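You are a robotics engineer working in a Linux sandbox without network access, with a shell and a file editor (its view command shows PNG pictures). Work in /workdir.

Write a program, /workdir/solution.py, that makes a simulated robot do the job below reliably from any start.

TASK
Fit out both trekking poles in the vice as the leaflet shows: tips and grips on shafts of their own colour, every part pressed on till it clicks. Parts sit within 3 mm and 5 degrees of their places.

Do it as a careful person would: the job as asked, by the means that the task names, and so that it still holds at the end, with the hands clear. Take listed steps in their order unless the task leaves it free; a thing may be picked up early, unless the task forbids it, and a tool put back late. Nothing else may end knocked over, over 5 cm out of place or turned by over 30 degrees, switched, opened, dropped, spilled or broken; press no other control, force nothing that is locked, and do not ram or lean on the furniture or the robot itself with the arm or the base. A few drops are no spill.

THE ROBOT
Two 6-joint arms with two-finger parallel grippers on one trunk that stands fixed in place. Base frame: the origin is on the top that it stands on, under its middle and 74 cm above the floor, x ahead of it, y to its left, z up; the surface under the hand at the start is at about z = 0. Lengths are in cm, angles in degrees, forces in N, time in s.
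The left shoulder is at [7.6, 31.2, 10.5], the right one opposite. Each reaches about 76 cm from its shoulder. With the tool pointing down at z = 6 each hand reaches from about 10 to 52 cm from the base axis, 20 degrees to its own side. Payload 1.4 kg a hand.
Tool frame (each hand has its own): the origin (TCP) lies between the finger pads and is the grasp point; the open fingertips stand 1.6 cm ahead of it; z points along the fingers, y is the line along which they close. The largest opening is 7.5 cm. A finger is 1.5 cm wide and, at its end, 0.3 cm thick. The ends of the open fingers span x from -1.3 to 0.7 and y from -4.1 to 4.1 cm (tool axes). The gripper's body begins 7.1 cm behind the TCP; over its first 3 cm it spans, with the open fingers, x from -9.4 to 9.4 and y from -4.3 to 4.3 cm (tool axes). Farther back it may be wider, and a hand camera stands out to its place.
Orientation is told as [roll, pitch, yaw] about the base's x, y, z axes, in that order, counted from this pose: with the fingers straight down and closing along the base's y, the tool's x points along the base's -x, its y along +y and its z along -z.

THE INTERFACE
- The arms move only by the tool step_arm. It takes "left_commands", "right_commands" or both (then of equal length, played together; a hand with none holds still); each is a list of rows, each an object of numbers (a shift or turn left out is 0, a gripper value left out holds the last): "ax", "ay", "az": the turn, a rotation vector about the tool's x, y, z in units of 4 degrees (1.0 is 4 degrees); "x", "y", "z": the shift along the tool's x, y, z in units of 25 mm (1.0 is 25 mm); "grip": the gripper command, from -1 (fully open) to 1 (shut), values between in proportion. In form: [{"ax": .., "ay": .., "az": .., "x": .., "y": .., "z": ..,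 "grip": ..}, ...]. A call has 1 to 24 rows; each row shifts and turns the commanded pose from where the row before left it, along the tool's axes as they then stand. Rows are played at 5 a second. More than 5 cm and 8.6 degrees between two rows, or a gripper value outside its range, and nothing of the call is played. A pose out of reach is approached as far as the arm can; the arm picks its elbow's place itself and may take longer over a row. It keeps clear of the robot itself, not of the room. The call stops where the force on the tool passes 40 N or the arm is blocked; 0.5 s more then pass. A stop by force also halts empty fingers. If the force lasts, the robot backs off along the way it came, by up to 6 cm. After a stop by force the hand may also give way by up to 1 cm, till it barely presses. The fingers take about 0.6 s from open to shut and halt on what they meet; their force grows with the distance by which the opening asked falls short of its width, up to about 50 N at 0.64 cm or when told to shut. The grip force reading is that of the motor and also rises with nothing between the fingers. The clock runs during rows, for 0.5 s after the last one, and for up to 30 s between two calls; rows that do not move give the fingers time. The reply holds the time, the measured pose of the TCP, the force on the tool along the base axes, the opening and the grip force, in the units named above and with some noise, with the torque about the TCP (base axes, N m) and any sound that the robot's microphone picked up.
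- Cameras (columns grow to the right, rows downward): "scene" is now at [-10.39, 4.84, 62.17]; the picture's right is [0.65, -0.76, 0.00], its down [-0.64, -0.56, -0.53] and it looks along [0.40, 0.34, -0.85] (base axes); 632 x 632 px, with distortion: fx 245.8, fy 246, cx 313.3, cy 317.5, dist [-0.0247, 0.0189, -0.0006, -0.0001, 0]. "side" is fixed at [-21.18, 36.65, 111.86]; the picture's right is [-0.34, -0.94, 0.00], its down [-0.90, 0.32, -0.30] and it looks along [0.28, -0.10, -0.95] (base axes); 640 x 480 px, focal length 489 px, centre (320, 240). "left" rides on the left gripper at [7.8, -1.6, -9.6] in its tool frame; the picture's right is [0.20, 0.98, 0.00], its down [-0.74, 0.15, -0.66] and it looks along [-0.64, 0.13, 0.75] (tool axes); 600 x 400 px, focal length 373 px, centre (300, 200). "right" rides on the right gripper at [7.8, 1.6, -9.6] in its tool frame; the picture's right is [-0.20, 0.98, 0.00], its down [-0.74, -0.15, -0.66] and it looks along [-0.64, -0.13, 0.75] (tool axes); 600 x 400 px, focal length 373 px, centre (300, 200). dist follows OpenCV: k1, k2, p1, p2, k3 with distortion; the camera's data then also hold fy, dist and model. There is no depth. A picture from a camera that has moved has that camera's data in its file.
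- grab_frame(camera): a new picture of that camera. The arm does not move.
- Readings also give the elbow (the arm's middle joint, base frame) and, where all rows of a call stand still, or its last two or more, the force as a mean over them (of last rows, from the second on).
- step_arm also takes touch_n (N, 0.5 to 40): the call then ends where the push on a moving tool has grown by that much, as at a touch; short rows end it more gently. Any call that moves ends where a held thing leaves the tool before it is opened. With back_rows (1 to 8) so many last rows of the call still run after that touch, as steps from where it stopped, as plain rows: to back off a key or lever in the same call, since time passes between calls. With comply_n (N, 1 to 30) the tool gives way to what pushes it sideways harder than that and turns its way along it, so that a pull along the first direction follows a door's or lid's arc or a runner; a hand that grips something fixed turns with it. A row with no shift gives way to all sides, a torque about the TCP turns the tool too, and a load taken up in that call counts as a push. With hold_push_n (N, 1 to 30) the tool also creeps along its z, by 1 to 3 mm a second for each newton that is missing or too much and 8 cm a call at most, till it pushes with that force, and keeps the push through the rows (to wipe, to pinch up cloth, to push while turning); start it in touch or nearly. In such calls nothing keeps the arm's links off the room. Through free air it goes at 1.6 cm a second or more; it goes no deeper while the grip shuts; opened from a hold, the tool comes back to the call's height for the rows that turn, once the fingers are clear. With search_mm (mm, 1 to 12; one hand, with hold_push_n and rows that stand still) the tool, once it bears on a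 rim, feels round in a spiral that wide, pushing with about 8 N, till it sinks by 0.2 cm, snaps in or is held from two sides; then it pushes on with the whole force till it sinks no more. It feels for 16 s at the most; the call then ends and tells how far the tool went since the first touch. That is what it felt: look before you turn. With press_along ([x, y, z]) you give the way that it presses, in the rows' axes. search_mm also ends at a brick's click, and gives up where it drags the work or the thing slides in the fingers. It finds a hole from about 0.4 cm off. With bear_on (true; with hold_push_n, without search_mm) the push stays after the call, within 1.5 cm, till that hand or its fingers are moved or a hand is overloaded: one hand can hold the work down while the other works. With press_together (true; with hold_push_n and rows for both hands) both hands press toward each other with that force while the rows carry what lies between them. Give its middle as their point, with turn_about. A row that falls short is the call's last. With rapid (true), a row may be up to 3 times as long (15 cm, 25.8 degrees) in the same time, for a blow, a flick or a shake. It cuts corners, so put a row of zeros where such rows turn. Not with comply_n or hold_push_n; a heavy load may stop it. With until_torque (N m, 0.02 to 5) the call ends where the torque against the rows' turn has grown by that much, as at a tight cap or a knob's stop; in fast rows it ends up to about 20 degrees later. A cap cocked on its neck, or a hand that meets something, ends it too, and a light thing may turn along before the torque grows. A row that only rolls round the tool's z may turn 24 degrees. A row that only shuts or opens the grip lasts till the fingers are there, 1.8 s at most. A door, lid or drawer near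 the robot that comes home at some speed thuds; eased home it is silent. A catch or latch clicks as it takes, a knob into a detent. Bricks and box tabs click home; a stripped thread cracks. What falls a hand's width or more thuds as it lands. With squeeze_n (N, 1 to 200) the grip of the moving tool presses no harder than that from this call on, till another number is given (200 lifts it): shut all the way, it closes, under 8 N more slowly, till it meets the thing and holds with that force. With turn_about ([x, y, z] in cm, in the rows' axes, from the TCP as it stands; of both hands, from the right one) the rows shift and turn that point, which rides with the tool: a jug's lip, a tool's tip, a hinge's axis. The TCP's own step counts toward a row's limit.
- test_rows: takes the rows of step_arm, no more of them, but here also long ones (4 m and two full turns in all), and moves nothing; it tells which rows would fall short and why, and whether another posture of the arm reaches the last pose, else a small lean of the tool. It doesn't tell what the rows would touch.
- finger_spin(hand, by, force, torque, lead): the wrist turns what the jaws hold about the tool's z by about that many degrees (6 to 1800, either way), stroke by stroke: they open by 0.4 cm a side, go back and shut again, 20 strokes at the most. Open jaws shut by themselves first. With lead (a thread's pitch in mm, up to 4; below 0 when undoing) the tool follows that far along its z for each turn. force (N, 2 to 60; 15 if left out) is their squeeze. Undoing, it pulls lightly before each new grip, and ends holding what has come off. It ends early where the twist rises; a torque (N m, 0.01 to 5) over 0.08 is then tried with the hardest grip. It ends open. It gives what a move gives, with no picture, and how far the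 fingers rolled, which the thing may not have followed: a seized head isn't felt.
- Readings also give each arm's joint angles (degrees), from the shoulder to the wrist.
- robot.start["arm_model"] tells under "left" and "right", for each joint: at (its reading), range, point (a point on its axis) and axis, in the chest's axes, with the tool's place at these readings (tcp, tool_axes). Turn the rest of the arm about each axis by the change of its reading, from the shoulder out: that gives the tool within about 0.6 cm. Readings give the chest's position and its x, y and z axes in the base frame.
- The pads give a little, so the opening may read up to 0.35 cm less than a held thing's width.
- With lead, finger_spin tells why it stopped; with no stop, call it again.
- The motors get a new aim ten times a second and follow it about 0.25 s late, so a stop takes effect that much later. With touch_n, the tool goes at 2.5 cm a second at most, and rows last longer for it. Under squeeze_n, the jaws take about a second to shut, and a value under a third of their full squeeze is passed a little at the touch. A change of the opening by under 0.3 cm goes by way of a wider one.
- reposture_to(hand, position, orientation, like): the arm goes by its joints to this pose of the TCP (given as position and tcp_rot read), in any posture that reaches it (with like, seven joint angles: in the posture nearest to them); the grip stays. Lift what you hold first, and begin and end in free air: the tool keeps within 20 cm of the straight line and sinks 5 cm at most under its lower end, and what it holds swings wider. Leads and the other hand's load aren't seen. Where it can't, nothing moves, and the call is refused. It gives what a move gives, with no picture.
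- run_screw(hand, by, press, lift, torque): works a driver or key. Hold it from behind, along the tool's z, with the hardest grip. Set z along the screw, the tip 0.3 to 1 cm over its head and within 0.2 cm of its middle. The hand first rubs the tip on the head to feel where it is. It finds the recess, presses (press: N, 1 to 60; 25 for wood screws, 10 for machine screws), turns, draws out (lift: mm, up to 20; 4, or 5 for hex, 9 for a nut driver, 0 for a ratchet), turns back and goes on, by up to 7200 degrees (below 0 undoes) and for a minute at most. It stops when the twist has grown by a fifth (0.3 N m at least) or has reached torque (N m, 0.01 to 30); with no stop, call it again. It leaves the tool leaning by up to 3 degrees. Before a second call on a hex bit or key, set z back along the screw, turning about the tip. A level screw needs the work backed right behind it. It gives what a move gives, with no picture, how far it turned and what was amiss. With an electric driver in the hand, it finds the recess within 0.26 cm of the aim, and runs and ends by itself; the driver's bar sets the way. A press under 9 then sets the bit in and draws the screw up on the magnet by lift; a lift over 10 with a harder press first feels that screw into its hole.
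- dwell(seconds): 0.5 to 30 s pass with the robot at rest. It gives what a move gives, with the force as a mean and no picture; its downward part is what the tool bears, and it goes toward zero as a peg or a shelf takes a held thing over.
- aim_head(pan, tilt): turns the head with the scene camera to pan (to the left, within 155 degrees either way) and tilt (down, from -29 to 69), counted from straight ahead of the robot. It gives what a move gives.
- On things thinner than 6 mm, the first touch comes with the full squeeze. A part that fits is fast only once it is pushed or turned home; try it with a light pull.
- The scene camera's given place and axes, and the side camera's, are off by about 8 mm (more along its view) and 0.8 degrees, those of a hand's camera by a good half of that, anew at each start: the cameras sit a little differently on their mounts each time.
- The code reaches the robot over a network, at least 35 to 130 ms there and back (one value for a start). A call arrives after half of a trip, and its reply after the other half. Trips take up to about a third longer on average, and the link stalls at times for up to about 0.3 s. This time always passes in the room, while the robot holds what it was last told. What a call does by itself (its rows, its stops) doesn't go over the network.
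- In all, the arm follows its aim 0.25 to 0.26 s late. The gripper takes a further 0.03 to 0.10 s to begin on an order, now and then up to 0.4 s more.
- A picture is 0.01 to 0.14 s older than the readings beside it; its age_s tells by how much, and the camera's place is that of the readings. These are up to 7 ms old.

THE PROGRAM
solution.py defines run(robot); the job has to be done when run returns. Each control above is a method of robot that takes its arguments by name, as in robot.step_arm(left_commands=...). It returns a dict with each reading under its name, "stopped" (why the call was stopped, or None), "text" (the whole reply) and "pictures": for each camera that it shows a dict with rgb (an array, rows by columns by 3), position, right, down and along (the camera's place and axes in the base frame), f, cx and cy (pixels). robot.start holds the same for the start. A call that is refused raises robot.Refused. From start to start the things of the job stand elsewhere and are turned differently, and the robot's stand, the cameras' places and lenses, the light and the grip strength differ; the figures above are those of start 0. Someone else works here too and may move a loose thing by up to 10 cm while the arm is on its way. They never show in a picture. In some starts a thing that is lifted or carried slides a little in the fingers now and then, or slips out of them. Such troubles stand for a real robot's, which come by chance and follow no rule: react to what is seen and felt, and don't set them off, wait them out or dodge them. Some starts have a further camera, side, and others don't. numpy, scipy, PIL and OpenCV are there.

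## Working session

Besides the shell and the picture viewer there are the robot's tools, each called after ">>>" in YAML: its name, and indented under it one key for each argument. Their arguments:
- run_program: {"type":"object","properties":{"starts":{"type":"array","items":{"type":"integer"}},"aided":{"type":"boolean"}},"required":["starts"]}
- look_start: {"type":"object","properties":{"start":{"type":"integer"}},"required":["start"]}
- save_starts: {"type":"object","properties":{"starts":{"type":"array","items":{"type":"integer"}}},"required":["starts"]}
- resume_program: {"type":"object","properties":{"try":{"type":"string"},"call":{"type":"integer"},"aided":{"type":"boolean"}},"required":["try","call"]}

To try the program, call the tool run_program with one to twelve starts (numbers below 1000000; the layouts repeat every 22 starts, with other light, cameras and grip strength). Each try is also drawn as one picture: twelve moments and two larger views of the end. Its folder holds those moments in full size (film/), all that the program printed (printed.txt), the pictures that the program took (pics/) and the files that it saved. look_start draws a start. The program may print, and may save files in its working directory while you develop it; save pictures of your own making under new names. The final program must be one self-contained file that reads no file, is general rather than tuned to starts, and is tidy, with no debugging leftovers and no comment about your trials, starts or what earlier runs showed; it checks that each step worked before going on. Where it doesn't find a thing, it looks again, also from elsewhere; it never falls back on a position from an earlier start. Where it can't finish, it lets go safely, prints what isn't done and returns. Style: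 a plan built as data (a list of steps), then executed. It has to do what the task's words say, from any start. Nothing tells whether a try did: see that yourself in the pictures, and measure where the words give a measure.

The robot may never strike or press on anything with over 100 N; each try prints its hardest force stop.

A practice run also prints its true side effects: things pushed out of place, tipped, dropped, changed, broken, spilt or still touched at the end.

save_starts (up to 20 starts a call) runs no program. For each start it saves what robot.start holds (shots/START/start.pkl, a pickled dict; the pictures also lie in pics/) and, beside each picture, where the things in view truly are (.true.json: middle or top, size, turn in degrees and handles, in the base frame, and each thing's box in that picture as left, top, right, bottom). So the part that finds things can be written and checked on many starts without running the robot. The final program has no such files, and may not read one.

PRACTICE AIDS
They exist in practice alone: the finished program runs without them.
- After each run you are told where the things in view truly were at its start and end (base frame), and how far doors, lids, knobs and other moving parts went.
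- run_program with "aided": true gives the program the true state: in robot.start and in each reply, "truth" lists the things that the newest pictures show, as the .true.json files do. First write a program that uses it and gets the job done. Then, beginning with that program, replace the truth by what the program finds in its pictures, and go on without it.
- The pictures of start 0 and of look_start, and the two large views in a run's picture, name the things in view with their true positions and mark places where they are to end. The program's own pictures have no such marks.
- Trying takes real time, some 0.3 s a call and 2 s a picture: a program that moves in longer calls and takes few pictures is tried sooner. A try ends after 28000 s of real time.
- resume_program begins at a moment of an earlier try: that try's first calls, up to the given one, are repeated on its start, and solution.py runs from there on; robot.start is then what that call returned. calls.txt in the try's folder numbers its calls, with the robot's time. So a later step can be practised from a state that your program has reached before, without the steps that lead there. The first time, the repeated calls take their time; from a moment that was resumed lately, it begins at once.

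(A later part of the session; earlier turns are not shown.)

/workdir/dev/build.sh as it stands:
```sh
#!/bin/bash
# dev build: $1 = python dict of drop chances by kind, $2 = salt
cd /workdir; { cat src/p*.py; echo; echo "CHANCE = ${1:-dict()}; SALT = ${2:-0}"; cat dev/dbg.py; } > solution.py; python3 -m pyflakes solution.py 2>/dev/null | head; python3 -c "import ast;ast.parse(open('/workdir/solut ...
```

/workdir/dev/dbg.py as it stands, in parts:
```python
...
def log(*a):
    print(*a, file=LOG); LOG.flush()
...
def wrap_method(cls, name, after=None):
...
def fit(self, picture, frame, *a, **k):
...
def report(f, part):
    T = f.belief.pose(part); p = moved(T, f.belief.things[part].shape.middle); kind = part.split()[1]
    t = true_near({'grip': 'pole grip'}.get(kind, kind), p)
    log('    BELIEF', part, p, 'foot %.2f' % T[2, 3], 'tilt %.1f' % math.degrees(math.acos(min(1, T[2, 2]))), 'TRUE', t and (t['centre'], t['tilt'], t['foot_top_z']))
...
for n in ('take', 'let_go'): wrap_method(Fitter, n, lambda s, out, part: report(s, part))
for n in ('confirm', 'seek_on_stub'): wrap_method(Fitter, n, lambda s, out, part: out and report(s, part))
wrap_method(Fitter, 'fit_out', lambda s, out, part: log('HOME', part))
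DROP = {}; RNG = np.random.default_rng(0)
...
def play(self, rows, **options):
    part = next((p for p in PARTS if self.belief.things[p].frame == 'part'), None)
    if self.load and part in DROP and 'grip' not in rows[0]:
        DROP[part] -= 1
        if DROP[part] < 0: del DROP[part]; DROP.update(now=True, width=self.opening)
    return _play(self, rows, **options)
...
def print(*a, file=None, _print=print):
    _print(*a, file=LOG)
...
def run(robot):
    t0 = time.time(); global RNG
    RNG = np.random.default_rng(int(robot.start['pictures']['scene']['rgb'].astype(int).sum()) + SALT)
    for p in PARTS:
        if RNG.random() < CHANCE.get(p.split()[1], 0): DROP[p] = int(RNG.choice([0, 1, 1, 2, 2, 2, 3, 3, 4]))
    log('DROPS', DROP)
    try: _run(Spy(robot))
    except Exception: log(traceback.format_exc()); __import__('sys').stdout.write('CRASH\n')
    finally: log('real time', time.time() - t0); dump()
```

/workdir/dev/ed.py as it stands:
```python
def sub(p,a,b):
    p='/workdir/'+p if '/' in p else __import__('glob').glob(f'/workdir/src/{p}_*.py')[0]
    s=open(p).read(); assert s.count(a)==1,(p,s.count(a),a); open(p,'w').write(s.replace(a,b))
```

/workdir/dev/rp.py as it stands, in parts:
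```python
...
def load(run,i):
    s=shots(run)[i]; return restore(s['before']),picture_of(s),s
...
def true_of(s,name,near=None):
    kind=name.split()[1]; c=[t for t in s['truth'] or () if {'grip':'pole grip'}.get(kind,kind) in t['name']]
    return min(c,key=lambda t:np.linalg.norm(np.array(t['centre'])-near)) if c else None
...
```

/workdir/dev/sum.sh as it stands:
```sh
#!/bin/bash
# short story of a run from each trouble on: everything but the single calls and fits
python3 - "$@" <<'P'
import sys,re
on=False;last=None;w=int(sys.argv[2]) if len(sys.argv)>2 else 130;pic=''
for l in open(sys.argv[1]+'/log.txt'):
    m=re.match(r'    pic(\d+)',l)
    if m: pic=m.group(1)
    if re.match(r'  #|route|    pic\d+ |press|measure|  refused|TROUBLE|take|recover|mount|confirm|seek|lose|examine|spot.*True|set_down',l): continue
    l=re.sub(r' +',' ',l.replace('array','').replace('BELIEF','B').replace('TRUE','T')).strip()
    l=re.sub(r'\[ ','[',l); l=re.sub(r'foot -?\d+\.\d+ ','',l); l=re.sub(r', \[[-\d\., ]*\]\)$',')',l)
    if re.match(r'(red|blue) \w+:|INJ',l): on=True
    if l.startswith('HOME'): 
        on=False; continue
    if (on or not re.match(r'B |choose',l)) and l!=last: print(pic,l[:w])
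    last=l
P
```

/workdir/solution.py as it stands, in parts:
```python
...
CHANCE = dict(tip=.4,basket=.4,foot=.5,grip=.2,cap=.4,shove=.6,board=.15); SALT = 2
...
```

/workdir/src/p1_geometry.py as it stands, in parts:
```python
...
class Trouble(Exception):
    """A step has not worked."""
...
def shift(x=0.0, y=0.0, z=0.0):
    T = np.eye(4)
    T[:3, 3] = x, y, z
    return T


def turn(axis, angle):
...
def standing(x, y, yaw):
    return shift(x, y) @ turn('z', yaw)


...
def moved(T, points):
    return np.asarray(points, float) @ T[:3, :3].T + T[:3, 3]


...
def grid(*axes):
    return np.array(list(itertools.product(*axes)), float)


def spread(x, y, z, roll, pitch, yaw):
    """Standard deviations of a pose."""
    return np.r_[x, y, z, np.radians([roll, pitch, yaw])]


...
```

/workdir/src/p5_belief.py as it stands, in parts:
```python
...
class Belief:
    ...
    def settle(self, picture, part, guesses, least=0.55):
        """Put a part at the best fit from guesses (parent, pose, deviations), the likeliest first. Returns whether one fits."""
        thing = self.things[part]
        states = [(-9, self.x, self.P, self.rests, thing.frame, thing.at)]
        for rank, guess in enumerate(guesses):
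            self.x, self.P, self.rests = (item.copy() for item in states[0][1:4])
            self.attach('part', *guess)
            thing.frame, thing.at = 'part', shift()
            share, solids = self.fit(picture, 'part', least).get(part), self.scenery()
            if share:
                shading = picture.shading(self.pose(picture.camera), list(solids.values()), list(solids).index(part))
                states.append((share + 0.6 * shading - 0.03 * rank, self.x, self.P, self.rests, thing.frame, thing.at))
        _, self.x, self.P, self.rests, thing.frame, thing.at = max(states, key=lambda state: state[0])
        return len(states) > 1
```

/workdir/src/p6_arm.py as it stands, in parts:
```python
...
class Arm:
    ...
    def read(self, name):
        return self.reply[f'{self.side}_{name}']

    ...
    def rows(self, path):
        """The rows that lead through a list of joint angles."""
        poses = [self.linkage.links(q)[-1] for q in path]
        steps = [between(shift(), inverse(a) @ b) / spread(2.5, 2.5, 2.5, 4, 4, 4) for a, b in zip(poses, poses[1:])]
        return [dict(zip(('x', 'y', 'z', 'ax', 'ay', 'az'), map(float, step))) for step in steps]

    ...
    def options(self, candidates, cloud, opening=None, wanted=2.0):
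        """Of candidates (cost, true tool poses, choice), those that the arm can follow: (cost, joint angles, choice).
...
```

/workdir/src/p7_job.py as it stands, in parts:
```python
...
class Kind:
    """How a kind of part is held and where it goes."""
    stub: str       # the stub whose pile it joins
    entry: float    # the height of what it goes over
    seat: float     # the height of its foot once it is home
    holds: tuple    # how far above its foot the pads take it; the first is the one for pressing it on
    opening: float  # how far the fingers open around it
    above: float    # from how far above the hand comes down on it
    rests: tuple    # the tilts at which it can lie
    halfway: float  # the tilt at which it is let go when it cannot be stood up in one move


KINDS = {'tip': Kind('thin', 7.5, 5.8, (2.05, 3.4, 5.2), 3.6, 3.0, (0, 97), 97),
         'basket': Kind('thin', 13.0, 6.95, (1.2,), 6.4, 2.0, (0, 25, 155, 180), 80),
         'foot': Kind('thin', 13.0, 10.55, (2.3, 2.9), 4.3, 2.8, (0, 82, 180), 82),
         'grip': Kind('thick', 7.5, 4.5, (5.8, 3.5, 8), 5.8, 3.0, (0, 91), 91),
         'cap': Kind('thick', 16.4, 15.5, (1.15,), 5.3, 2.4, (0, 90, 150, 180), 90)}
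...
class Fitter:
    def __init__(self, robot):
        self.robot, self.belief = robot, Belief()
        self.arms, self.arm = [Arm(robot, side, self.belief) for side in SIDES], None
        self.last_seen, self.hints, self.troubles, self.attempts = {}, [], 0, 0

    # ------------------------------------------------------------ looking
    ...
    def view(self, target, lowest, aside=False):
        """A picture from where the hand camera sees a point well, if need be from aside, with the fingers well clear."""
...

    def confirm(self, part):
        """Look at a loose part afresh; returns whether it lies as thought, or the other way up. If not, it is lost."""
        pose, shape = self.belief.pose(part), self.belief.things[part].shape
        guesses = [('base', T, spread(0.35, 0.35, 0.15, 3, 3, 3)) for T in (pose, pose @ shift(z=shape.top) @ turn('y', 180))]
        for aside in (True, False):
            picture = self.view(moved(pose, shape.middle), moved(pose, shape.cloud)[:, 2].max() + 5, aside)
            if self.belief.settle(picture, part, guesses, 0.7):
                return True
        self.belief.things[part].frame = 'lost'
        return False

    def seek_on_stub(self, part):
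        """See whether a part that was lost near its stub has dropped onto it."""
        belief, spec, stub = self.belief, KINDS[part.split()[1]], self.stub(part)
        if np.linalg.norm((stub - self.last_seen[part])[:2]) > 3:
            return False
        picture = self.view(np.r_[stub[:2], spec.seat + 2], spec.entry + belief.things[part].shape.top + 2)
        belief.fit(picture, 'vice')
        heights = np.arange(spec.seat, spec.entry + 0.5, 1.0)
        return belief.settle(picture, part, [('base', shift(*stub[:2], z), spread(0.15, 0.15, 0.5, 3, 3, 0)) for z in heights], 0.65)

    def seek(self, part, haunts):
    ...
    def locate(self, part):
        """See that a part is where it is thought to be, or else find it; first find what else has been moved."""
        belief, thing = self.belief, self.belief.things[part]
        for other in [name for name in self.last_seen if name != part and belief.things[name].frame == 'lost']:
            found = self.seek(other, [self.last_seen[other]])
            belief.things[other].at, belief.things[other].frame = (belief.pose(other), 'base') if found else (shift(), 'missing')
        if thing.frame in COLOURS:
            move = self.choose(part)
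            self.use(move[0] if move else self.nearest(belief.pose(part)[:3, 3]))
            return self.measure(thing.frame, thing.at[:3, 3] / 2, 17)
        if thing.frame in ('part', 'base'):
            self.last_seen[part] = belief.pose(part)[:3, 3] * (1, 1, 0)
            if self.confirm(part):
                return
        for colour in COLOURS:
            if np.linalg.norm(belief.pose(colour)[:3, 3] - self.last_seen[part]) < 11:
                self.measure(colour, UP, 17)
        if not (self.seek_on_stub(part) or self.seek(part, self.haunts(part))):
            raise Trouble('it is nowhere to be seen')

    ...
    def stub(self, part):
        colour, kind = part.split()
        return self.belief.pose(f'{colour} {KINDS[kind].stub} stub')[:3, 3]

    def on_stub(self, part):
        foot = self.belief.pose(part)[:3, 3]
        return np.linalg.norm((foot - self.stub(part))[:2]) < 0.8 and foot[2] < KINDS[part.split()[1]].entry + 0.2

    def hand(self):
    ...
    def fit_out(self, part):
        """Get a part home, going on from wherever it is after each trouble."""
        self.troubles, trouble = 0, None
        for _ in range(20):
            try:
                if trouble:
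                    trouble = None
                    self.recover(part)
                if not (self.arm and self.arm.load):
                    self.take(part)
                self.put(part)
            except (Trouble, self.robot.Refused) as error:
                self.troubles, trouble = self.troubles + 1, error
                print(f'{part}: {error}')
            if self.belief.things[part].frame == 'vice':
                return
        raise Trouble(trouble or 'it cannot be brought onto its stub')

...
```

View /workdir/dev/m0.png

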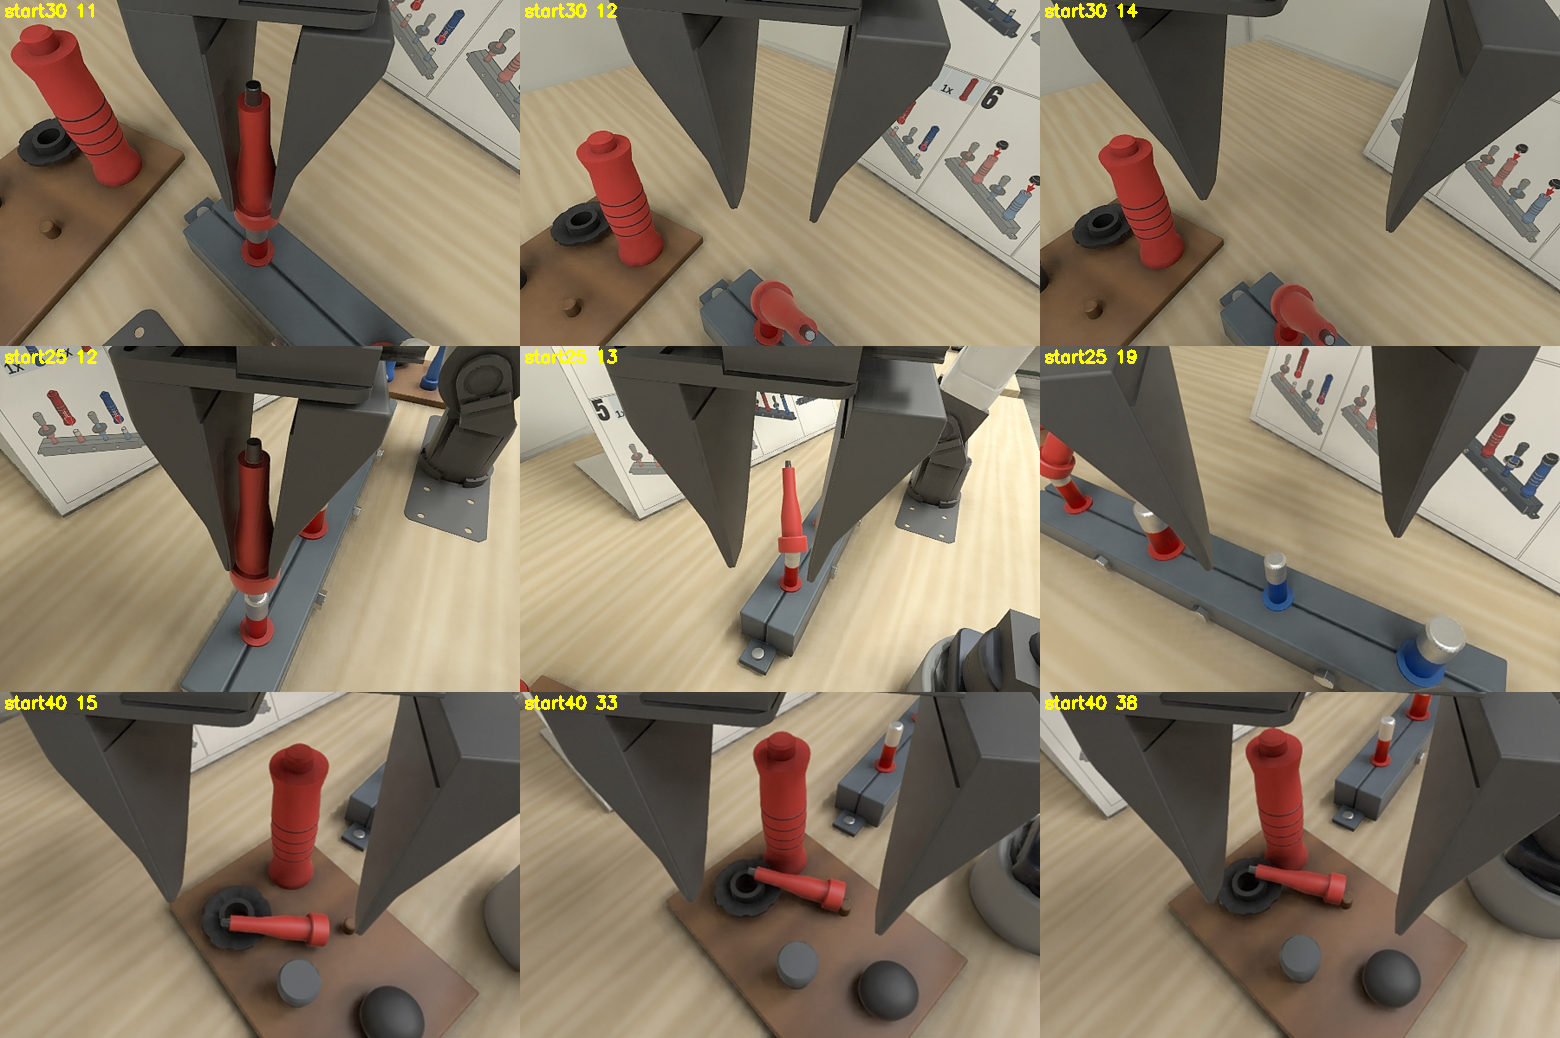

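```bash
cd /workdir; awk '/pic20 /,/pic41 /' runs/017_start40/log.txt | grep -v "route\|  #" | cut -c1-150 | head -120
```

```text
    pic20 part  [-1.32  1.63  0.93  0.73  3.18 -7.04] ok 0.73 n=73 
    pic20 shading 0.69
    pic20 part  [ 0.  0.  0.  0.  0. -0.] FAILED 0.05 n=63 
    BELIEF red tip [15.63 14.85  2.65] foot 2.37 tilt 85.5 TRUE ([15.3, 14.6, 2.8], 79, [0.5, 5.1])
shove red tip
    pic21 part  [ 0.36  0.5  -0.63 -3.41  3.97  0.51] ok 0.83 n=94 
lose red tip
TROUBLE in take no hand could get at it
TROUBLE in take no hand could get at it
red tip: no hand could get at it
recover red tip
take red tip
measure red 17
    pic22 red   [ 0.13  0.05 -0.01 -0.    0.06 -0.03] ok 0.60 n=206 {'red basket': 0.1}
lose red basket
TROUBLE in measure the red basket has been moved
TROUBLE in take the red basket has been moved
TROUBLE in take the red basket has been moved
red tip: the red basket has been moved
recover red tip
take red tip
seek red basket
examine red basket 17
    pic23 vice  [ 0.26  0.66  0.01 -0.   -0.02 -2.3 ] ok 0.95 n=61 
    pic23 red   [-0.08 -0.05  0.01 -0.   -0.12 -0.11] ok 0.87 n=195 
    pic23 blue  [0. 0. 0. 0. 0. 0.] FAILED 0.00 n=0 
    pic24 evidence
patches [array([19.03, 14.66,  1.  ]), array([15.15,  2.37,  1.43])]
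examine red basket 10.0
    pic25 vice  [ 0. -0.  0.  0.  0. -0.] FAILED 0.00 n=1 
    pic25 red   [-0.02  0.04  0.01 -0.07 -0.05  0.11] ok 0.80 n=250 
    pic25 blue  [0. 0. 0. 0. 0. 0.] FAILED 0.00 n=0 
    pic26 evidence
patches [array([19.11, 14.51,  1.  ])]
    pic26 part  [0. 0. 0. 0. 0. 0.] FAILED 0.49 n=68 
    pic26 part  [0. 0. 0. 0. 0. 0.] FAILED 0.52 n=73 
    pic26 part  [ 0.  0.  0. -0. -0. -0.] FAILED 0.34 n=67 
    pic26 part  [0. 0. 0. 0. 0. 0.] FAILED 0.65 n=77 
    pic26 part  [ 0.  0. -0.  0. -0. -0.] FAILED 0.50 n=74 
    pic26 part  [-0.  0. -0.  0.  0.  0.] FAILED 0.42 n=74 
examine red basket 10.42781022014399
    pic27 vice  [ 0.16 -0.05  0.    0.01 -0.05  0.11] ok 0.94 n=207 
    pic27 red   [-0.01  0.02 -0.01 -0.02  0.02  0.03] ok 0.99 n=94 
    pic27 blue  [0. 0. 0. 0. 0. 0.] FAILED 0.00 n=0 
    pic28 evidence
patches [array([16.41,  1.77,  0.45])]
measure red 17
    pic29 red   [-0.05 -0.02 -0.01 -0.    0.07 -0.18] ok 0.88 n=185 
seek red tip
examine red tip 17
    pic30 vice  [ 0.02  0.05 -0.01  0.08 -0.06  0.14] ok 0.96 n=176 
    pic30 red   [-0.01  0.03 -0.   -0.03  0.04  0.02] ok 0.90 n=173 
    pic30 blue  [0. 0. 0. 0. 0. 0.] FAILED 0.00 n=0 
    pic31 evidence
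patches [array([15.23, 11.66,  1.  ])]
examine red tip 13.16
    pic32 vice  [-0.04 -0.02  0.01 -0.06  0.04 -0.08] ok 0.96 n=49 
    pic32 red   [-0.02 -0.05 -0.01 -0.01 -0.07  0.06] ok 0.81 n=332 
    pic32 blue  [0. 0. 0. 0. 0. 0.] FAILED 0.00 n=0 
    pic33 evidence
patches [array([15.44, 12.07,  1.  ])]
    pic33 part  [0. 0. 0. 0. 0. 0.] FAILED 0.32 n=66 
    pic33 part  [0. 0. 0. 0. 0. 0.] FAILED 0.23 n=73 
overview
    pic34 evidence
patches [array([13.6 , 11.38,  1.  ])]
examine red tip 17
    pic35 vice  [ 0.    0.01  0.01 -0.03 -0.03  0.1 ] ok 0.94 n=161 
    pic35 red   [-0.    0.    0.   -0.   -0.    0.01] ok 0.88 n=208 
    pic35 blue  [0. 0. 0. 0. 0. 0.] FAILED 0.00 n=2 
    pic36 evidence
patches [array([13.95, 11.43,  1.  ])]
examine red tip 13.16
    pic37 vice  [-0.03 -0.   -0.   -0.    0.07 -0.11] ok 0.96 n=56 
    pic37 red   [-0.01 -0.03 -0.02 -0.02 -0.07  0.01] ok 0.79 n=331 
    pic37 blue  [0. 0. 0. 0. 0. 0.] FAILED 0.00 n=0 
    pic38 evidence
patches [array([15.42, 11.83,  1.  ])]
    pic38 part  [-0.  0.  0.  0. -0.  0.] FAILED 0.36 n=69 
    pic38 part  [0. 0. 0. 0. 0. 0.] FAILED 0.35 n=65 
examine red tip 17
    pic39 vice  [-0.02  0.   -0.    0.    0.04 -0.06] ok 0.94 n=52 
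    pic39 red   [-0.02 -0.01 -0.01  0.   -0.04 -0.03] ok 0.89 n=192 
    pic39 blue  [0. 0. 0. 0. 0. 0.] FAILED 0.00 n=0 
    pic40 evidence
patches [array([14.  , 11.39,  1.  ])]
examine red tip 17
    pic41 vice  [-0.05 -0.01  0.   -0.    0.1  -0.07] FAILED 0.97 n=40 
```

```bash
cd /workdir; for s in 36 38 27; do echo == $s; dev/sum.sh runs/017_start$s 110 2>/dev/null | grep -v patches | head -60; done; grep -l "left the tool'" runs/*/log.txt; grep -B7 -h "has slipped" runs/015_start21/log.txt | cut -c1-200 | head -12;  grep -B7 -h "has slipped" runs/015_start15/log.txt | cut -c1-200 | head -12
```

```text
== 36
 DROPS {'red basket': 1, 'blue basket': 3, 'red foot': 4, 'blue grip': 1}
31 INJECTED DROP at row 0
31 red basket: it has slipped out of the fingers
37 B red basket [20.24 7.83 1.82] tilt 1.3 T ([21.0, 7.6, 1.8], 0)
37 INJECTED no hand
37 shove red basket
44 red basket: no hand could get at it
50 B red basket [25. 5.57 1.89] tilt 1.8 T ([25.5, 5.2, 1.8], 0)
50 choose red basket right lean -0 hold 2.1 twist -0
55 B red basket [25.11 5.6 4.92] tilt 1.8 T ([25.7, 5.3, 4.9], 1)
59 B red basket [15.64 -13.26 7.94] tilt 0.5 T ([16.0, -13.5, 7.8], 1)
60 choose blue basket right lean 10 hold 2.0 twist -28
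68 B blue basket [8.34 -60.92 4.85] tilt 0.5 T ([8.4, -61.0, 4.8], 1)
68 INJECTED DROP at row 7
68 blue basket: it has slipped out of the fingers
74 B blue basket [27.49 -33.82 0.88] tilt 179.6 T ([27.8, -34.3, 0.8], 180)
74 choose blue basket right lean -135 hold -0.1 twist -77
79 B blue basket [27.52 -34.07 3.95] tilt 179.1 T ([27.7, -34.6, 3.8], 180)
81 B blue basket [26.85 -59.64 3.89] tilt 80.0 T ([24.2, -61.8, 0.8], 0)
88 B blue basket [24.12 -61.38 0.89] tilt 1.7 T ([24.2, -61.8, 0.8], 0)
88 choose blue basket right lean 15 hold 2.0 twist 0
92 B blue basket [24.19 -61.44 3.7 ] tilt 0.4 T ([24.2, -61.8, 3.6], 1)
98 B blue basket [15.61 -31.14 7.81] tilt 0.3 T ([16.0, -31.5, 7.8], 1)
99 choose red foot right lean 10 hold 3.1 twist -0
105 B red foot [14.65 5.42 5.5 ] tilt 1.0 T ([15.2, 5.1, 5.5], 0)
107 INJECTED DROP at row 4
107 red foot: it has slipped out of the fingers
108 B red foot [15.61 -13.13 12.54] tilt 0.5 T ([16.1, -13.5, 12.5], 1)
108 choose red foot right lean 10 hold 3.1 twist -0
112 B red foot [15.62 -13.16 12.57] tilt 0.9 T ([16.2, -13.5, 12.5], 1)
112 B red foot [15.65 -13.19 12.45] tilt 1.1 T ([16.1, -13.5, 12.4], 1)
113 choose blue foot right lean 25 hold 3.0 twist 21
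119 B blue foot [1.92 -60.48 5.65] tilt 0.2 T ([1.9, -60.4, 5.7], 0)
122 B blue foot [15.62 -31.24 12.3 ] tilt 0.3 T ([15.9, -31.5, 12.4], 1)
123 choose red grip right lean 10 hold 6.6 twist -0
128 B red grip [23.33 2.03 9.77] tilt 0.3 T ([24.0, 1.6, 9.8], 0)
131 B red grip [15.64 -22.19 10.5 ] tilt 0.3 T ([16.0, -22.5, 10.5], 0)
132 choose blue grip right lean 5 hold 6.7 twist 0
137 B blue grip [9.84 -54.87 9.86] tilt 1.6 T ([9.8, -55.0, 9.9], 2)
137 INJECTED DROP at row 1
137 blue grip: it has slipped out of the fingers
143 B blue grip [9.95 -54.68 6.94] tilt 0.1 T ([9.9, -54.9, 7.0], 0)
143 choose blue grip right lean 5 hold 6.7 twist 0
147 B blue grip [9.87 -54.74 9.92] tilt 0.0 T ([9.9, -54.9, 9.9], 0)
149 B blue grip [15.76 -40.13 10.48] tilt 0.3 T ([16.0, -40.5, 10.5], 0)
150 choose red cap right lean 25 hold 1.9 twist 7
155 B red cap [10.83 0.87 4.75] tilt 1.4 T ([11.4, 0.5, 4.7], 0)
158 B red cap [15.68 -22.15 16.51] tilt 0.8 T ([16.0, -22.5, 16.5], 0)
159 choose blue cap right lean 20 hold 1.9 twist 0
160 choose blue cap right lean 25 hold 1.9 twist 0
165 B blue cap [-2.68 -56.46 4.8 ] tilt 1.0 T ([-2.6, -56.5, 4.8], 0)
167 B blue cap [15.76 -40.05 16.38] tilt 0.6 T ([16.0, -40.5, 16.5], 0)
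168 Both poles are fitted out.
168 real time 1464.2928898334503
== 38
 DROPS {'blue basket': 3, 'red cap': 2}
47 INJECTED DROP at row 5
47 blue basket: it has slipped out of the fingers
52 B blue basket [30.25 -28.96 1.55] tilt 27.4 T ([30.3, -28.9, 1.3], 27)
52 choose blue basket right lean -0 hold 2.1 twist -15
56 B blue basket [30.6 -28.9 4.42] tilt 26.8 T ([30.4, -28.9, 4.4], 26)
61 B blue basket [16.14 -21.57 7.81] tilt 0.3 T ([16.0, -21.5, 7.8], 1)
62 choose red foot right lean 5 hold 3.2 twist -14
63 INJECTED board shift red [4.7 3.62]
63 choose red foot right lean 15 hold 3.1 twist -14
64 red foot: it is not where it should be
65 spot red False [19. 14.71]
65 overview
71 B red foot [12.26 14.01 2.82] tilt 0.2 T ([12.1, 14.0, 2.8], 0)
71 choose red foot right lean 5 hold 3.2 twist -14
76 B red foot [12.29 14. 5.96] tilt 1.2 T ([12.2, 14.1, 5.9], 0)
79 B red foot [16.24 -3.59 12.39] tilt 0.2 T ([16.0, -3.4, 12.4], 1)
80 choose blue foot right lean 15 hold 3.1 twist 7
85 B blue foot [2.16 -51.48 5.74] tilt 0.4 T ([1.9, -51.2, 5.8], 0)
87 B blue foot [16.23 -21.61 12.31] tilt 0.4 T ([16.0, -21.4, 12.4], 1)
88 choose red grip right lean 5 hold 6.7 twist -14
93 B red grip [20.06 8.27 9.95] tilt 0.4 T ([19.9, 8.4, 10.0], 0)
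95 B red grip [16.15 -12.69 10.37] tilt 0.3 T ([16.0, -12.5, 10.5], 0)
96 choose blue grip right lean 10 hold 6.6 twist 0
101 B blue grip [11.02 -47.79 9.86] tilt 0.6 T ([10.7, -47.5, 9.9], 0)
103 B blue grip [16.23 -30.61 10.28] tilt 0.1 T ([16.0, -30.5, 10.5], 0)
104 choose red cap right lean 15 hold 2.0 twist 7
109 B red cap [7.45 10.23 4.81] tilt 0.2 T ([7.4, 10.3, 4.7], 0)
109 INJECTED DROP at row 7
109 red cap: it has slipped out of the fingers
114 B red cap [10.71 8.89 2. ] tilt 177.5 T ([10.6, 9.0, 2.0], 180)
114 choose red cap right lean -130 hold 0.2 twist 70
118 B red cap [10.63 9.04 4.94] tilt 179.8 T ([10.6, 9.1, 4.8], 179)
120 B red cap [27.42 -40.85 1.94] tilt 89.2 T ([27.1, -40.9, 1.8], 90)
121 B red cap [27.22 -40.99 1.89] tilt 89.8 T ([27.1, -40.9, 1.8], 90)
121 choose red cap right lean -40 hold 2.0 twist -58
125 B red cap [27.49 -41.2 4.82] tilt 90.2 T ([27.2, -41.0, 4.7], 90)
127 B red cap [30.44 -40.74 1.18] tilt 0.6 T ([30.0, -40.9, 1.0], 0)
128 B red cap [30.22 -40.91 1.12] tilt 0.5 T ([30.0, -40.9, 1.0], 0)
128 choose red cap right lean 10 hold 2.0 twist -0
132 B red cap [30.28 -41.02 3.86] tilt 1.0 T ([30.0, -40.9, 3.8], 0)
134 B red cap [16.27 -12.63 16.44] tilt 0.4 T ([16.0, -12.5, 16.5], 0)
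135 choose blue cap right lean 35 hold 1.8 twist -35
140 B blue cap [-1.49 -46.76 4.9 ] tilt 2.9 T ([-1.6, -46.5, 5.0], 0)
145 B blue cap [16.33 -30.51 16.35] tilt 0.6 T ([16.0, -30.5, 16.5], 0)
146 Both poles are fitted out.
146 real time 1441.9632182121277
== 27
 DROPS {'blue tip': 4, 'red basket': 1, 'blue basket': 1, 'red foot': 0, 'blue foot': 1}
19 INJECTED DROP at row 3
19 blue tip: it has slipped out of the fingers
25 B blue tip [25.67 -11.02 0.91] tilt 96.6 T ([25.5, -11.0, 0.8], 96)
25 choose blue tip right lean -55 hold 5.8 twist 46
26 blue tip: the arm was stopped: stopped in row 3 (right hand): the force on the tool changed by as much as was 
27 B blue tip [25.57 -11.23 0.89] tilt 96.5 T ([25.5, -11.0, 0.8], 96)
27 choose blue tip right lean -55 hold 5.9 twist 46
30 MOVED leaflet [41.6 -29.6 -74. ] [42. -29.5 -75. ] call 118
33 B blue tip [25.98 -11.2 3.73] tilt 95.7 T ([25.9, -11.0, 3.6], 96)
35 B blue tip [24.08 -23.15 3.78] tilt 0.6 T ([23.7, -23.0, 3.6], 0)
36 B blue tip [23.8 -23.23 3.76] tilt 0.4 T ([23.7, -23.0, 3.6], 0)
36 choose blue tip right lean 15 hold 2.9 twist -14
40 B blue tip [23.97 -23.02 6.51] tilt 1.6 T ([23.8, -22.9, 6.5], 1)
43 B blue tip [16.19 -21.66 9.31] tilt 0.2 T ([16.1, -21.5, 9.5], 3)
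44 choose red basket right lean 0 hold 2.1 twist -35
45 INJECTED board shift red [3.95 4.66]
45 choose red basket left lean -0 hold 2.1 twist 70
52 red basket: it is not where it should be
58 B red basket [28.86 7.82 1.92] tilt 3.5 T ([28.9, 7.9, 1.8], 0)
58 choose red basket left lean 0 hold 2.1 twist 63
62 B red basket [28.96 7.64 4.76] tilt 1.9 T ([28.9, 7.9, 4.7], 1)
62 INJECTED DROP at row 1
62 red basket: it has slipped out of the fingers
68 B red basket [28.99 7.77 1.89] tilt 5.4 T ([28.9, 7.8, 1.8], 0)
68 choose red basket left lean -5 hold 2.1 twist 63
73 B red basket [29.06 7.55 4.64] tilt 1.8 T ([29.0, 7.7, 4.6], 0)
77 B red basket [16.25 -3.8 7.79] tilt 0.3 T ([16.0, -3.5, 7.8], 2)
78 choose blue basket right lean 0 hold 2.1 twist 14
83 B blue basket [18.95 -54.36 4.7 ] tilt 1.4 T ([18.6, -54.3, 4.6], 1)
83 INJECTED DROP at row 3
83 blue basket: it has slipped out of the fingers
89 B blue basket [22.38 -63.7 0.86] tilt 1.8 T ([22.1, -63.7, 0.8], 0)
89 INJECTED no hand
89 shove blue basket
90 blue basket: no hand could get at it
95 B blue basket [17.97 -67.41 0.82] tilt 1.4 T ([17.7, -67.4, 0.8], 0)
95 choose blue basket right lean 0 hold 2.1 twist 0
99 B blue basket [18.05 -67.61 3.47] tilt 0.8 T ([17.7, -67.5, 3.5], 0)
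103 B blue basket [16.15 -21.66 7.97] tilt 0.2 T ([16.0, -21.5, 7.9], 1)
104 choose red foot right lean 10 hold 3.1 twist -21
110 INJECTED DROP at row 2
110 red foot: it has slipped out of the fingers
116 B red foot [23.52 11.12 2.83] tilt 0.9 T ([23.4, 11.4, 2.8], 0)
116 choose red foot right lean 10 hold 3.1 twist -28
122 B red foot [23.43 11.24 5.61] tilt 0.8 T ([23.4, 11.4, 5.6], 0)
124 B red foot [16.1 -3.58 12.37] tilt 0.5 T ([16.0, -3.4, 12.4], 1)
125 choose blue foot right lean 15 hold 3.1 twist 7
130 B blue foot [12.49 -55.26 5.78] tilt 0.5 T ([12.1, -55.0, 5.8], 0)
130 INJECTED DROP at row 1
130 blue foot: it has slipped out of the fingers
136 B blue foot [14.68 -56.58 2.2 ] tilt 81.5 T ([14.2, -56.5, 2.2], 82)
136 choose blue foot right lean 50 hold 2.7 twist 37
140 B blue foot [14.56 -56.93 4.9 ] tilt 80.9 T ([14.3, -56.7, 4.9], 82)
142 B blue foot [5.99 -11.23 1.83] tilt 0.3 T ([5.6, -11.1, 1.8], 0)
143 B blue foot [5.97 -11.24 1.84] tilt 0.7 T ([5.6, -11.1, 1.8], 0)
143 choose blue foot right lean 15 hold 3.1 twist -42
147 B blue foot [5.88 -11.25 4.69] tilt 1.3 T ([5.7, -11.2, 4.7], 0)
150 B blue foot [16.26 -21.61 12.42] tilt 0.4 T ([16.1, -21.4, 12.5], 1)
151 choose red grip right lean 0 hold 6.7 twist -0
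    pic24 blue  [ 0.04 -0.06 -0.02  0.09  0.05  0.11] ok 0.98 n=202 
    BELIEF blue tip [  5.54 -44.62   7.28] foot 3.70 tilt 0.3 TRUE ([5.6, -45.0, 7.4], 0, [3.8, 11.0])
route [ 7.03 19.   19.   11.96]
mount blue tip
route [ 7.03 19.   19.   11.96]
INJECTED DROP at row 1
  #90 t=150 R 1 rows  grip 1.00 [  7.06 -45.43  10.65] F [-1.4 -0.3 -1.1] w 0.0 40.2 
TROUBLE in mount it has slipped out of the fingers
blue tip: it has slipped out of the fingers
--
    pic77 part  [-0.04 -0.02  0.03  0.03 -0.23 -0.  ] ok 1.00 n=61 
    pic77 blue  [-0.02  0.05 -0.01  0.01 -0.03 -0.1 ] ok 0.98 n=184 
    BELIEF blue tip [  3.15 -47.12   7.43] foot 3.85 tilt 0.2 TRUE ([3.2, -46.4, 7.5], 0, [3.9, 11.1])
route [ 7.09 19.   19.   11.96]
mount blue tip
route [ 7.09 19.   19.   11.96]
  #117 t=203 R 15 rows   [  3.5  -47.17  19.03] F [-0.2  1.5 -2.5] w 1.54 60.7 
INJECTED DROP at row 12
  #119 t=208 R 1 rows  grip 1.00 [ 16.22 -41.61  19.34] F [-0.3  1.2 -0.8] w 0.01 43.0 
TROUBLE in mount it has slipped out of the fingers
blue tip: it has slipped out of the fingers
--
    BELIEF red basket [27.92 18.64  4.86] foot 4.06 tilt 0.8 TRUE ([27.8, 18.7, 4.8], 1, [4.0, 5.7])
route [ 6.31 10.   10.   17.26 17.26]
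```

```bash
cd /workdir; python3 - <<'P'
import glob,re
for f in sorted(glob.glob('runs/*/log.txt')):
    L=open(f).read().split('\n')
    for i,l in enumerate(L):
        if re.match(r'(red|blue) \w+: it has slipped',l) and not any('INJECTED' in x for x in L[max(0,i-6):i]):
            print(f); print('\n'.join(x[:230] for x in L[i-6:i+1] if not x.startswith('route')))
P
ls runs | wc -l; ls runs | tr '\n' ' '
```

```text
runs/015_start21/log.txt
    BELIEF blue foot [  5.21 -50.69   5.68] foot 3.88 tilt 0.4 TRUE ([5.2, -51.0, 5.7], 1, [3.9, 7.5])
mount blue foot
  #283 t=451 R 8 rows   [  6.15 -50.71  18.72] F [ 0.2  0.1 -0.7] w 0.0 41.4 {'heard': 'thud'}
TROUBLE in mount it has slipped out of the fingers
blue foot: it has slipped out of the fingers
runs/015_start21/log.txt
    BELIEF blue foot [  4.78 -51.28   2.79] foot 0.98 tilt 1.9 TRUE ([4.8, -51.6, 2.9], 8, [0.9, 4.9])
mount blue foot
  #319 t=496 R 8 rows   [  5.24 -51.73   7.69] F [-1.1 -0.1  0.3] w 0.03 39.8 {'stopped': 'stopped in row 4 (right hand): the held thing left the tool; the commanded pose is now the measured one', 'stopped in row 4 (right hand)': 
TROUBLE in mount it has slipped out of the fingers
blue foot: it has slipped out of the fingers
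46
002_start1 004_start1 005_start1 006_start16 006_start2 006_start7 006_start8 007_start0 008_start0 009_start0 010_start0 011_start2 012_start0 012_start1 012_start14 012_start3 013_start10 013_start11 013_start13 013_start15 013_start16 013_start17 013_start18 013_start20 013_start4 013_start5 013_start6 013_start9 014_start10 014_start15 014_start20 014_start9 015_start12 015_start15 015_start19 015_start21 016_start24 016_start30 016_start37 016_start43 017_start25 017_start27 017_start30 017_start36 017_start38 017_start40 
```

```bash
cd /workdir; cp -r src dev/src_v4; python3 - <<'P'
import sys; sys.path.insert(0,'dev')
from ed import sub
sub('p7','''    def confirm(self, part):
        """Look at a loose part afresh; returns whether it lies as thought, or the other way up. If not, it is lost."""
        pose, shape = self.belief.pose(part), self.belief.things[part].shape
        guesses = [('base', T, spread(0.35, 0.35, 0.15, 3, 3, 3)) for T in (pose, pose @ shift(z=shape.top) @ turn('y', 180))]
        for aside in (True, False):
            picture = self.view(moved(pose, shape.middle), moved(pose, shape.cloud)[:, 2].max() + 5, aside)
            if self.belief.settle(picture, part, guesses, 0.7):
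''','''    def confirm(self, part, others=()):
        """Look at a loose part afresh; returns whether it lies as thought, upside down or as other guesses say. If not, it is lost."""
        pose, shape = self.belief.pose(part), self.belief.things[part].shape
        guesses = [('base', T, spread(0.35, 0.35, 0.15, 3, 3, 3)) for T in (pose, pose @ shift(z=shape.top) @ turn('y', 180))]
        for aside in (True, False):
            picture = self.view(moved(pose, shape.middle), moved(pose, shape.cloud)[:, 2].max() + 5, aside)
            if self.belief.settle(picture, part, [*guesses, *others], 0.7):
''')
sub('p7','''        """See whether a part that was lost near its stub has dropped onto it."""''','''        """See whether a part that was lost near its stub has dropped onto it, or hangs askew from its top."""''')
sub('p7','''        heights = np.arange(spec.seat, spec.entry + 0.5, 1.0)
        return belief.settle(picture, part, [('base', shift(*stub[:2], z), spread(0.15, 0.15, 0.5, 3, 3, 0)) for z in heights], 0.65)
''','''        x, y, _ = self.stub(part)
        guesses = [('base', shift(x, y, z), spread(0.15, 0.15, 0.5, 3, 3, 0)) for z in np.arange(spec.seat, spec.entry + 0.5)]
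        guesses += [('base', standing(x, y, yaw) @ shift(z=spec.entry - 0.4) @ turn('y', tilt), spread(0.15, 0.15, 0.2, 7, 7, 7))
                    for tilt, yaw in grid((20, 40), range(0, 360, 30))]
        return belief.settle(picture, part, guesses, 0.65) and self.confirm(part, guesses)
''')
sub('p7','''        foot = self.belief.pose(part)[:3, 3]
        return np.linalg.norm((foot - self.stub(part))[:2]) < 0.8 and foot[2] < KINDS[part.split()[1]].entry + 0.2
''','''        """Whether a part is threaded onto its stub."""
        axis, foot = self.belief.pose(part)[:3, 2:].T
        return np.linalg.norm((foot - self.stub(part))[:2]) < 0.8 and foot[2] < KINDS[part.split()[1]].entry + 0.2 and axis[2] > 0.975
''')
sub('p5','0.6 * shading - 0.03 * rank','0.6 * shading - 0.03 * min(rank, 4)')
sub('p7',"3.6, 3.0, (0, 97), 97)","3.6, 3.0, (0, 78, 97), 97)")
sub('p7',"5.8, 3.0, (0, 91), 91)","5.8, 3.0, (0, 78, 91), 91)")
sub('p7',"# the tilts at which it can lie","# the tilts at which it can lie, also propped up")
P
cat dev/ld.py
cat > dev/t_hook.py <<'P'
exec(open('/workdir/dev/rp.py').read())
import time
for run,i in [('017_start30',12),('017_start25',13),('017_start25',21),('017_start30',80),('017_start25',95)]:
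    B,pic,s=load(run,i); part='red tip'; spec=KINDS['tip']
    B.fit(pic,'vice'); x,y,_=B.pose('red thin stub')[:3,3]
    guesses = [('base', shift(x, y, z), spread(0.15, 0.15, 0.5, 3, 3, 0)) for z in np.arange(spec.seat, spec.entry + 0.5)]
    guesses += [('base', standing(x, y, yaw) @ shift(z=spec.entry - 0.4) @ turn('y', tilt), spread(0.15, 0.15, 0.2, 7, 7, 7))
                    for tilt, yaw in grid((20, 40), range(0, 360, 30))]
    t=time.time(); ok=B.settle(pic,part,guesses,0.65); 
    T=B.pose(part); p=moved(T,B.things[part].shape.middle); tr=true_of(s,part,p)
    print(run,i,ok,p.round(2),np.degrees(np.arccos(T[2,2])).round(1),tr and (tr['centre'],tr['tilt']),round(time.time()-t,1))
P
export OMP_NUM_THREADS=1; python3 dev/t_hook.py
```

```text
import glob,pickle,sys,time,os
for f in sorted(glob.glob('/workdir/src/p*.py')): exec(compile(open(f).read(),f,'exec'))
np.set_printoptions(precision=2,suppress=True,linewidth=200)
def reading_of(r,h):
    a=r[h+'_tcp_rot']; return shift(*r[h+'_position'])@turn('z',a[2])@turn('y',a[1])@turn('x',a[0])@DOWN
017_start30 12 True [14.43 34.07  9.86] 40.7 ([14.9, 34.4, 9.8], 41) 7.6
017_start25 13 True [16.86 -4.82 10.07] 30.6 ([17.3, -5.4, 9.8], 40) 7.1
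017_start25 21 True [16.45 -4.74  9.93] 38.8 ([17.3, -5.4, 9.8], 40) 5.8
017_start30 80 True [14.51 34.17  9.81] 40.5 ([14.9, 34.4, 9.8], 41) 6.3
017_start25 95 True [16.68 -4.61  9.81] 39.8 ([17.3, -5.4, 9.8], 40) 6.9
```

```bash
cd /workdir; python3 - <<'P'
import sys; sys.path.insert(0,'dev')
from ed import sub
sub('p7','''        """Whether a part is threaded onto its stub."""
        axis, foot = self.belief.pose(part)[:3, 2:].T
        return np.linalg.norm((foot - self.stub(part))[:2]) < 0.8 and foot[2] < KINDS[part.split()[1]].entry + 0.2 and axis[2] > 0.975
''','''        """Whether a part is threaded onto its stub, and not just hanging askew from its top."""
        axis, foot = self.belief.pose(part)[:3, 2:].T
        depth = KINDS[part.split()[1]].entry - foot[2]
        return np.linalg.norm((foot - self.stub(part))[:2]) < 0.8 and depth > (-0.2 if axis[2] > 0.975 else 1)
''')
sub('p7','''        self.last_seen, self.hints, self.troubles, self.attempts = {}, [], 0, 0
''','''        self.last_seen, self.hints, self.troubles, self.attempts, self.patience = {}, [], 0, 0, 0
''')
sub('p7','''            raise Trouble('it is nowhere to be seen')''','''            self.patience -= 6
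            raise Trouble('it is nowhere to be seen')''')
sub('p7','''        self.troubles, trouble = 0, None
        for _ in range(20):
            try:''','''        self.troubles, self.patience, trouble = 0, 20, None
        while self.patience > 0:
            self.patience -= 1
            try:''')
sub('dev/dbg.py',"DROP[p] = int(RNG.choice([0, 1, 1, 2, 2, 2, 3, 3, 4]))","DROP[p] = int(RNG.choice(CHANCE.get('when', [0, 1, 1, 2, 2, 2, 3, 3, 4])))")
sub('dev/dbg.py',"""    if self.load and part in DROP and 'grip' not in rows[0]:
        DROP[part] -= 1
""","""    if self.load and part in DROP and 'grip' not in rows[0] and (options.get('touch_n') == 15 or not CHANCE.get('steer')):
        DROP[part] -= 1
""")
sub('dev/dbg.py',"for n in ('confirm', 'seek_on_stub'): wrap_method(Fitter, n, lambda s, out, part: out and report(s, part))","for n in ('confirm', 'seek_on_stub'): wrap_method(Fitter, n, lambda s, out, part, *a: out and report(s, part))")
P
dev/build.sh "dict(tip=.7,basket=.6,foot=.6,grip=.7,cap=.6,steer=1,when=[0])" 0
```

```text
(no output)
```

>>> run_program:
  starts: [30,25,44,49]
  aided: true

```text
start 30: the program ran to its end; ended at 415 s after 313 calls; force stops 0; side effects: none; picture: runs/018_start30/film.png
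truly, at the start (base frame, cm): red pole tip middle [7.5, 48.5, 4.6], turned -76.0 degrees; mud basket middle [11.4, 55.7, 1.8], turned -76.0 degrees; rubber foot middle [5.1, 54.0, 2.8], turned -76.0 degrees; red pole grip middle [13.8, 50.1, 7.0], turned -76.0 degrees; grip cap middle [1.3, 49.5, 2.0], turned -76.0 degrees; blue pole tip middle [19.0, -8.4, 4.6], turned -84.0 degrees; mud basket middle [25.1, -13.7, 1.8], turned -84.0 degrees; rubber foot middle [18.7, -14.5, 2.8], turned -84.0 degrees; blue pole grip middle [25.4, -7.7, 7.0], turned -84.0 degrees; grip cap middle [13.5, -11.5, 2.0], turned -84.0 degrees; leaflet middle [45.8, 24.8, 13.3], turned -100.0 degrees; right peg board middle [20.3, -11.3, 1.3], turned -84.0 degrees; left peg board middle [7.8, 51.6, 1.3], turned -76.0 degrees
truly, at the end (base frame, cm): red pole tip middle [14.2, 31.4, 3.9], turned -106.0 degrees; mud basket middle [11.4, 55.7, 1.8], turned -76.0 degrees; rubber foot middle [5.1, 54.0, 2.8], turned -76.0 degrees; red pole grip middle [13.8, 50.1, 7.0], turned -76.0 degrees; grip cap middle [1.3, 49.5, 2.0], turned -76.0 degrees; blue pole tip middle [19.0, -8.4, 4.6], turned -84.0 degrees; mud basket middle [25.1, -13.7, 1.8], turned -84.0 degrees; rubber foot middle [18.7, -14.5, 2.8], turned -84.0 degrees; blue pole grip middle [25.4, -7.7, 7.0], turned -84.0 degrees; grip cap middle [13.5, -11.5, 2.0], turned -84.0 degrees; left peg board middle [7.8, 51.6, 1.3], turned -76.0 degrees; leaflet middle [45.8, 24.8, 13.3], turned -100.0 degrees; right peg board middle [20.3, -11.3, 1.3], turned -84.0 degrees

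start 25: the program ran to its end; ended at 1711 s after 1077 calls; force stops 0; side effects: none; picture: runs/018_start25/film.png
truly, at the start (base frame, cm): red pole tip middle [18.3, 13.1, 4.6], turned -83.0 degrees; mud basket middle [23.1, 19.7, 1.8], turned -83.0 degrees; rubber foot middle [16.6, 18.9, 2.8], turned -83.0 degrees; red pole grip middle [24.8, 13.8, 7.0], turned -83.0 degrees; grip cap middle [12.3, 14.9, 2.0], turned -83.0 degrees; blue pole tip middle [10.8, -45.4, 4.6], turned -89.0 degrees; mud basket middle [16.5, -51.2, 1.8], turned -89.0 degrees; rubber foot middle [10.0, -51.4, 2.8], turned -89.0 degrees; blue pole grip middle [17.3, -45.2, 7.0], turned -89.0 degrees; grip cap middle [5.1, -48.0, 2.0], turned -89.0 degrees; leaflet middle [39.8, -29.0, 13.3], turned -107.0 degrees; left peg board middle [19.0, 16.2, 1.3], turned -83.0 degrees; right peg board middle [11.9, -48.3, 1.3], turned -89.0 degrees
truly, at the end (base frame, cm): red pole tip middle [16.0, -3.5, 9.4], turned 42.0 degrees; mud basket middle [16.0, -3.5, 7.8], turned 142.0 degrees; rubber foot middle [16.0, -3.5, 12.4], turned -95.0 degrees; red pole grip middle [16.0, -12.5, 10.5], turned -89.0 degrees; grip cap middle [16.0, -12.5, 16.5], turned -104.0 degrees; blue pole tip middle [16.1, -21.6, 9.4], turned 95.0 degrees; mud basket middle [16.0, -21.5, 7.8], turned 4.0 degrees; rubber foot middle [16.1, -21.6, 12.4], turned -128.0 degrees; blue pole grip middle [16.0, -30.5, 10.5], turned -46.0 degrees; grip cap middle [16.0, -30.5, 16.5], turned 32.0 degrees; left peg board middle [19.0, 16.2, 1.3], turned -83.0 degrees; leaflet middle [41.5, -8.1, 13.3], turned -112.0 degrees; right peg board middle [10.7, -50.3, 1.3], turned -90.0 degrees

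start 44: the program ran to its end; ended at 828 s after 485 calls; force stops 0; side effects: none; picture: runs/018_start44/film.png
truly, at the start (base frame, cm): red pole tip middle [8.2, 52.4, 4.6], turned -105.0 degrees; mud basket middle [15.0, 56.8, 1.8], turned -105.0 degrees; rubber foot middle [8.8, 58.4, 2.8], turned -105.0 degrees; red pole grip middle [14.4, 50.7, 7.0], turned -105.0 degrees; grip cap middle [3.2, 56.3, 2.0], turned -105.0 degrees; blue pole tip middle [17.2, -1.8, 4.6], turned -70.0 degrees; mud basket middle [24.4, -5.6, 1.8], turned -70.0 degrees; rubber foot middle [18.3, -7.8, 2.8], turned -70.0 degrees; blue pole grip middle [23.3, 0.4, 7.0], turned -70.0 degrees; grip cap middle [12.6, -6.1, 2.0], turned -70.0 degrees; leaflet middle [37.2, 34.2, 13.3], turned -86.0 degrees; left peg board middle [9.9, 55.0, 1.3], turned -105.0 degrees; right peg board middle [19.2, -4.3, 1.3], turned -70.0 degrees
truly, at the end (base frame, cm): red pole tip middle [16.0, 36.5, 9.4], turned 147.0 degrees; mud basket middle [16.0, 36.5, 7.8], turned -80.0 degrees; rubber foot middle [16.1, 36.5, 12.4], turned -134.0 degrees; red pole grip middle [16.0, 27.5, 10.5], turned -160.0 degrees; grip cap middle [16.0, 27.5, 16.5], turned 144.0 degrees; blue pole tip middle [16.0, 18.5, 9.4], turned -7.0 degrees; mud basket middle [16.0, 18.5, 7.8], turned -85.0 degrees; rubber foot middle [16.0, 18.6, 12.4], turned -61.0 degrees; blue pole grip middle [16.0, 9.5, 10.5], turned -81.0 degrees; grip cap middle [16.0, 9.5, 16.5], turned -54.0 degrees; left peg board middle [9.9, 55.0, 1.3], turned -105.0 degrees; leaflet middle [37.2, 34.2, 13.3], turned -86.0 degrees

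start 49: the program ran to its end; ended at 2550 s after 1316 calls; force stops 8, the hardest at 42 N; side effects: none; picture: runs/018_start49/film.png
truly, at the start (base frame, cm): red pole tip middle [21.0, 5.8, 4.6], turned -123.0 degrees; mud basket middle [28.9, 7.9, 1.8], turned -123.0 degrees; rubber foot middle [23.4, 11.4, 2.8], turned -123.0 degrees; red pole grip middle [26.5, 2.3, 7.0], turned -123.0 degrees; grip cap middle [17.4, 11.0, 2.0], turned -123.0 degrees; blue pole tip middle [12.4, -48.9, 4.6], turned -84.0 degrees; mud basket middle [18.5, -54.3, 1.8], turned -84.0 degrees; rubber foot middle [12.1, -55.0, 2.8], turned -84.0 degrees; blue pole grip middle [18.8, -48.2, 7.0], turned -84.0 degrees; grip cap middle [6.9, -52.1, 2.0], turned -84.0 degrees; leaflet middle [41.6, -29.6, 13.3], turned -74.0 degrees; left peg board middle [23.4, 7.8, 1.3], turned -123.0 degrees; right peg board middle [13.7, -51.8, 1.3], turned -84.0 degrees
truly, at the end (base frame, cm): red pole tip middle [16.0, -3.5, 9.4], turned 179.0 degrees; mud basket middle [16.0, -3.5, 7.8], turned -96.0 degrees; rubber foot middle [16.0, -3.4, 12.4], turned -88.0 degrees; red pole grip middle [26.5, 2.3, 7.0], turned -123.0 degrees; grip cap middle [17.4, 11.0, 2.0], turned -123.0 degrees; blue pole tip middle [16.0, -21.5, 9.4], turned 99.0 degrees; mud basket middle [16.0, -21.5, 7.8], turned 3.0 degrees; rubber foot middle [20.1, -54.6, 2.8], turned -91.0 degrees; blue pole grip middle [18.8, -48.2, 7.0], turned -84.0 degrees; grip cap middle [6.9, -52.1, 2.0], turned -84.0 degrees; leaflet middle [41.6, -29.6, 13.3], turned -74.0 degrees; right peg board middle [13.7, -51.8, 1.3], turned -84.0 degrees; left peg board middle [23.4, 7.8, 1.3], turned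 -123.0 degrees
```

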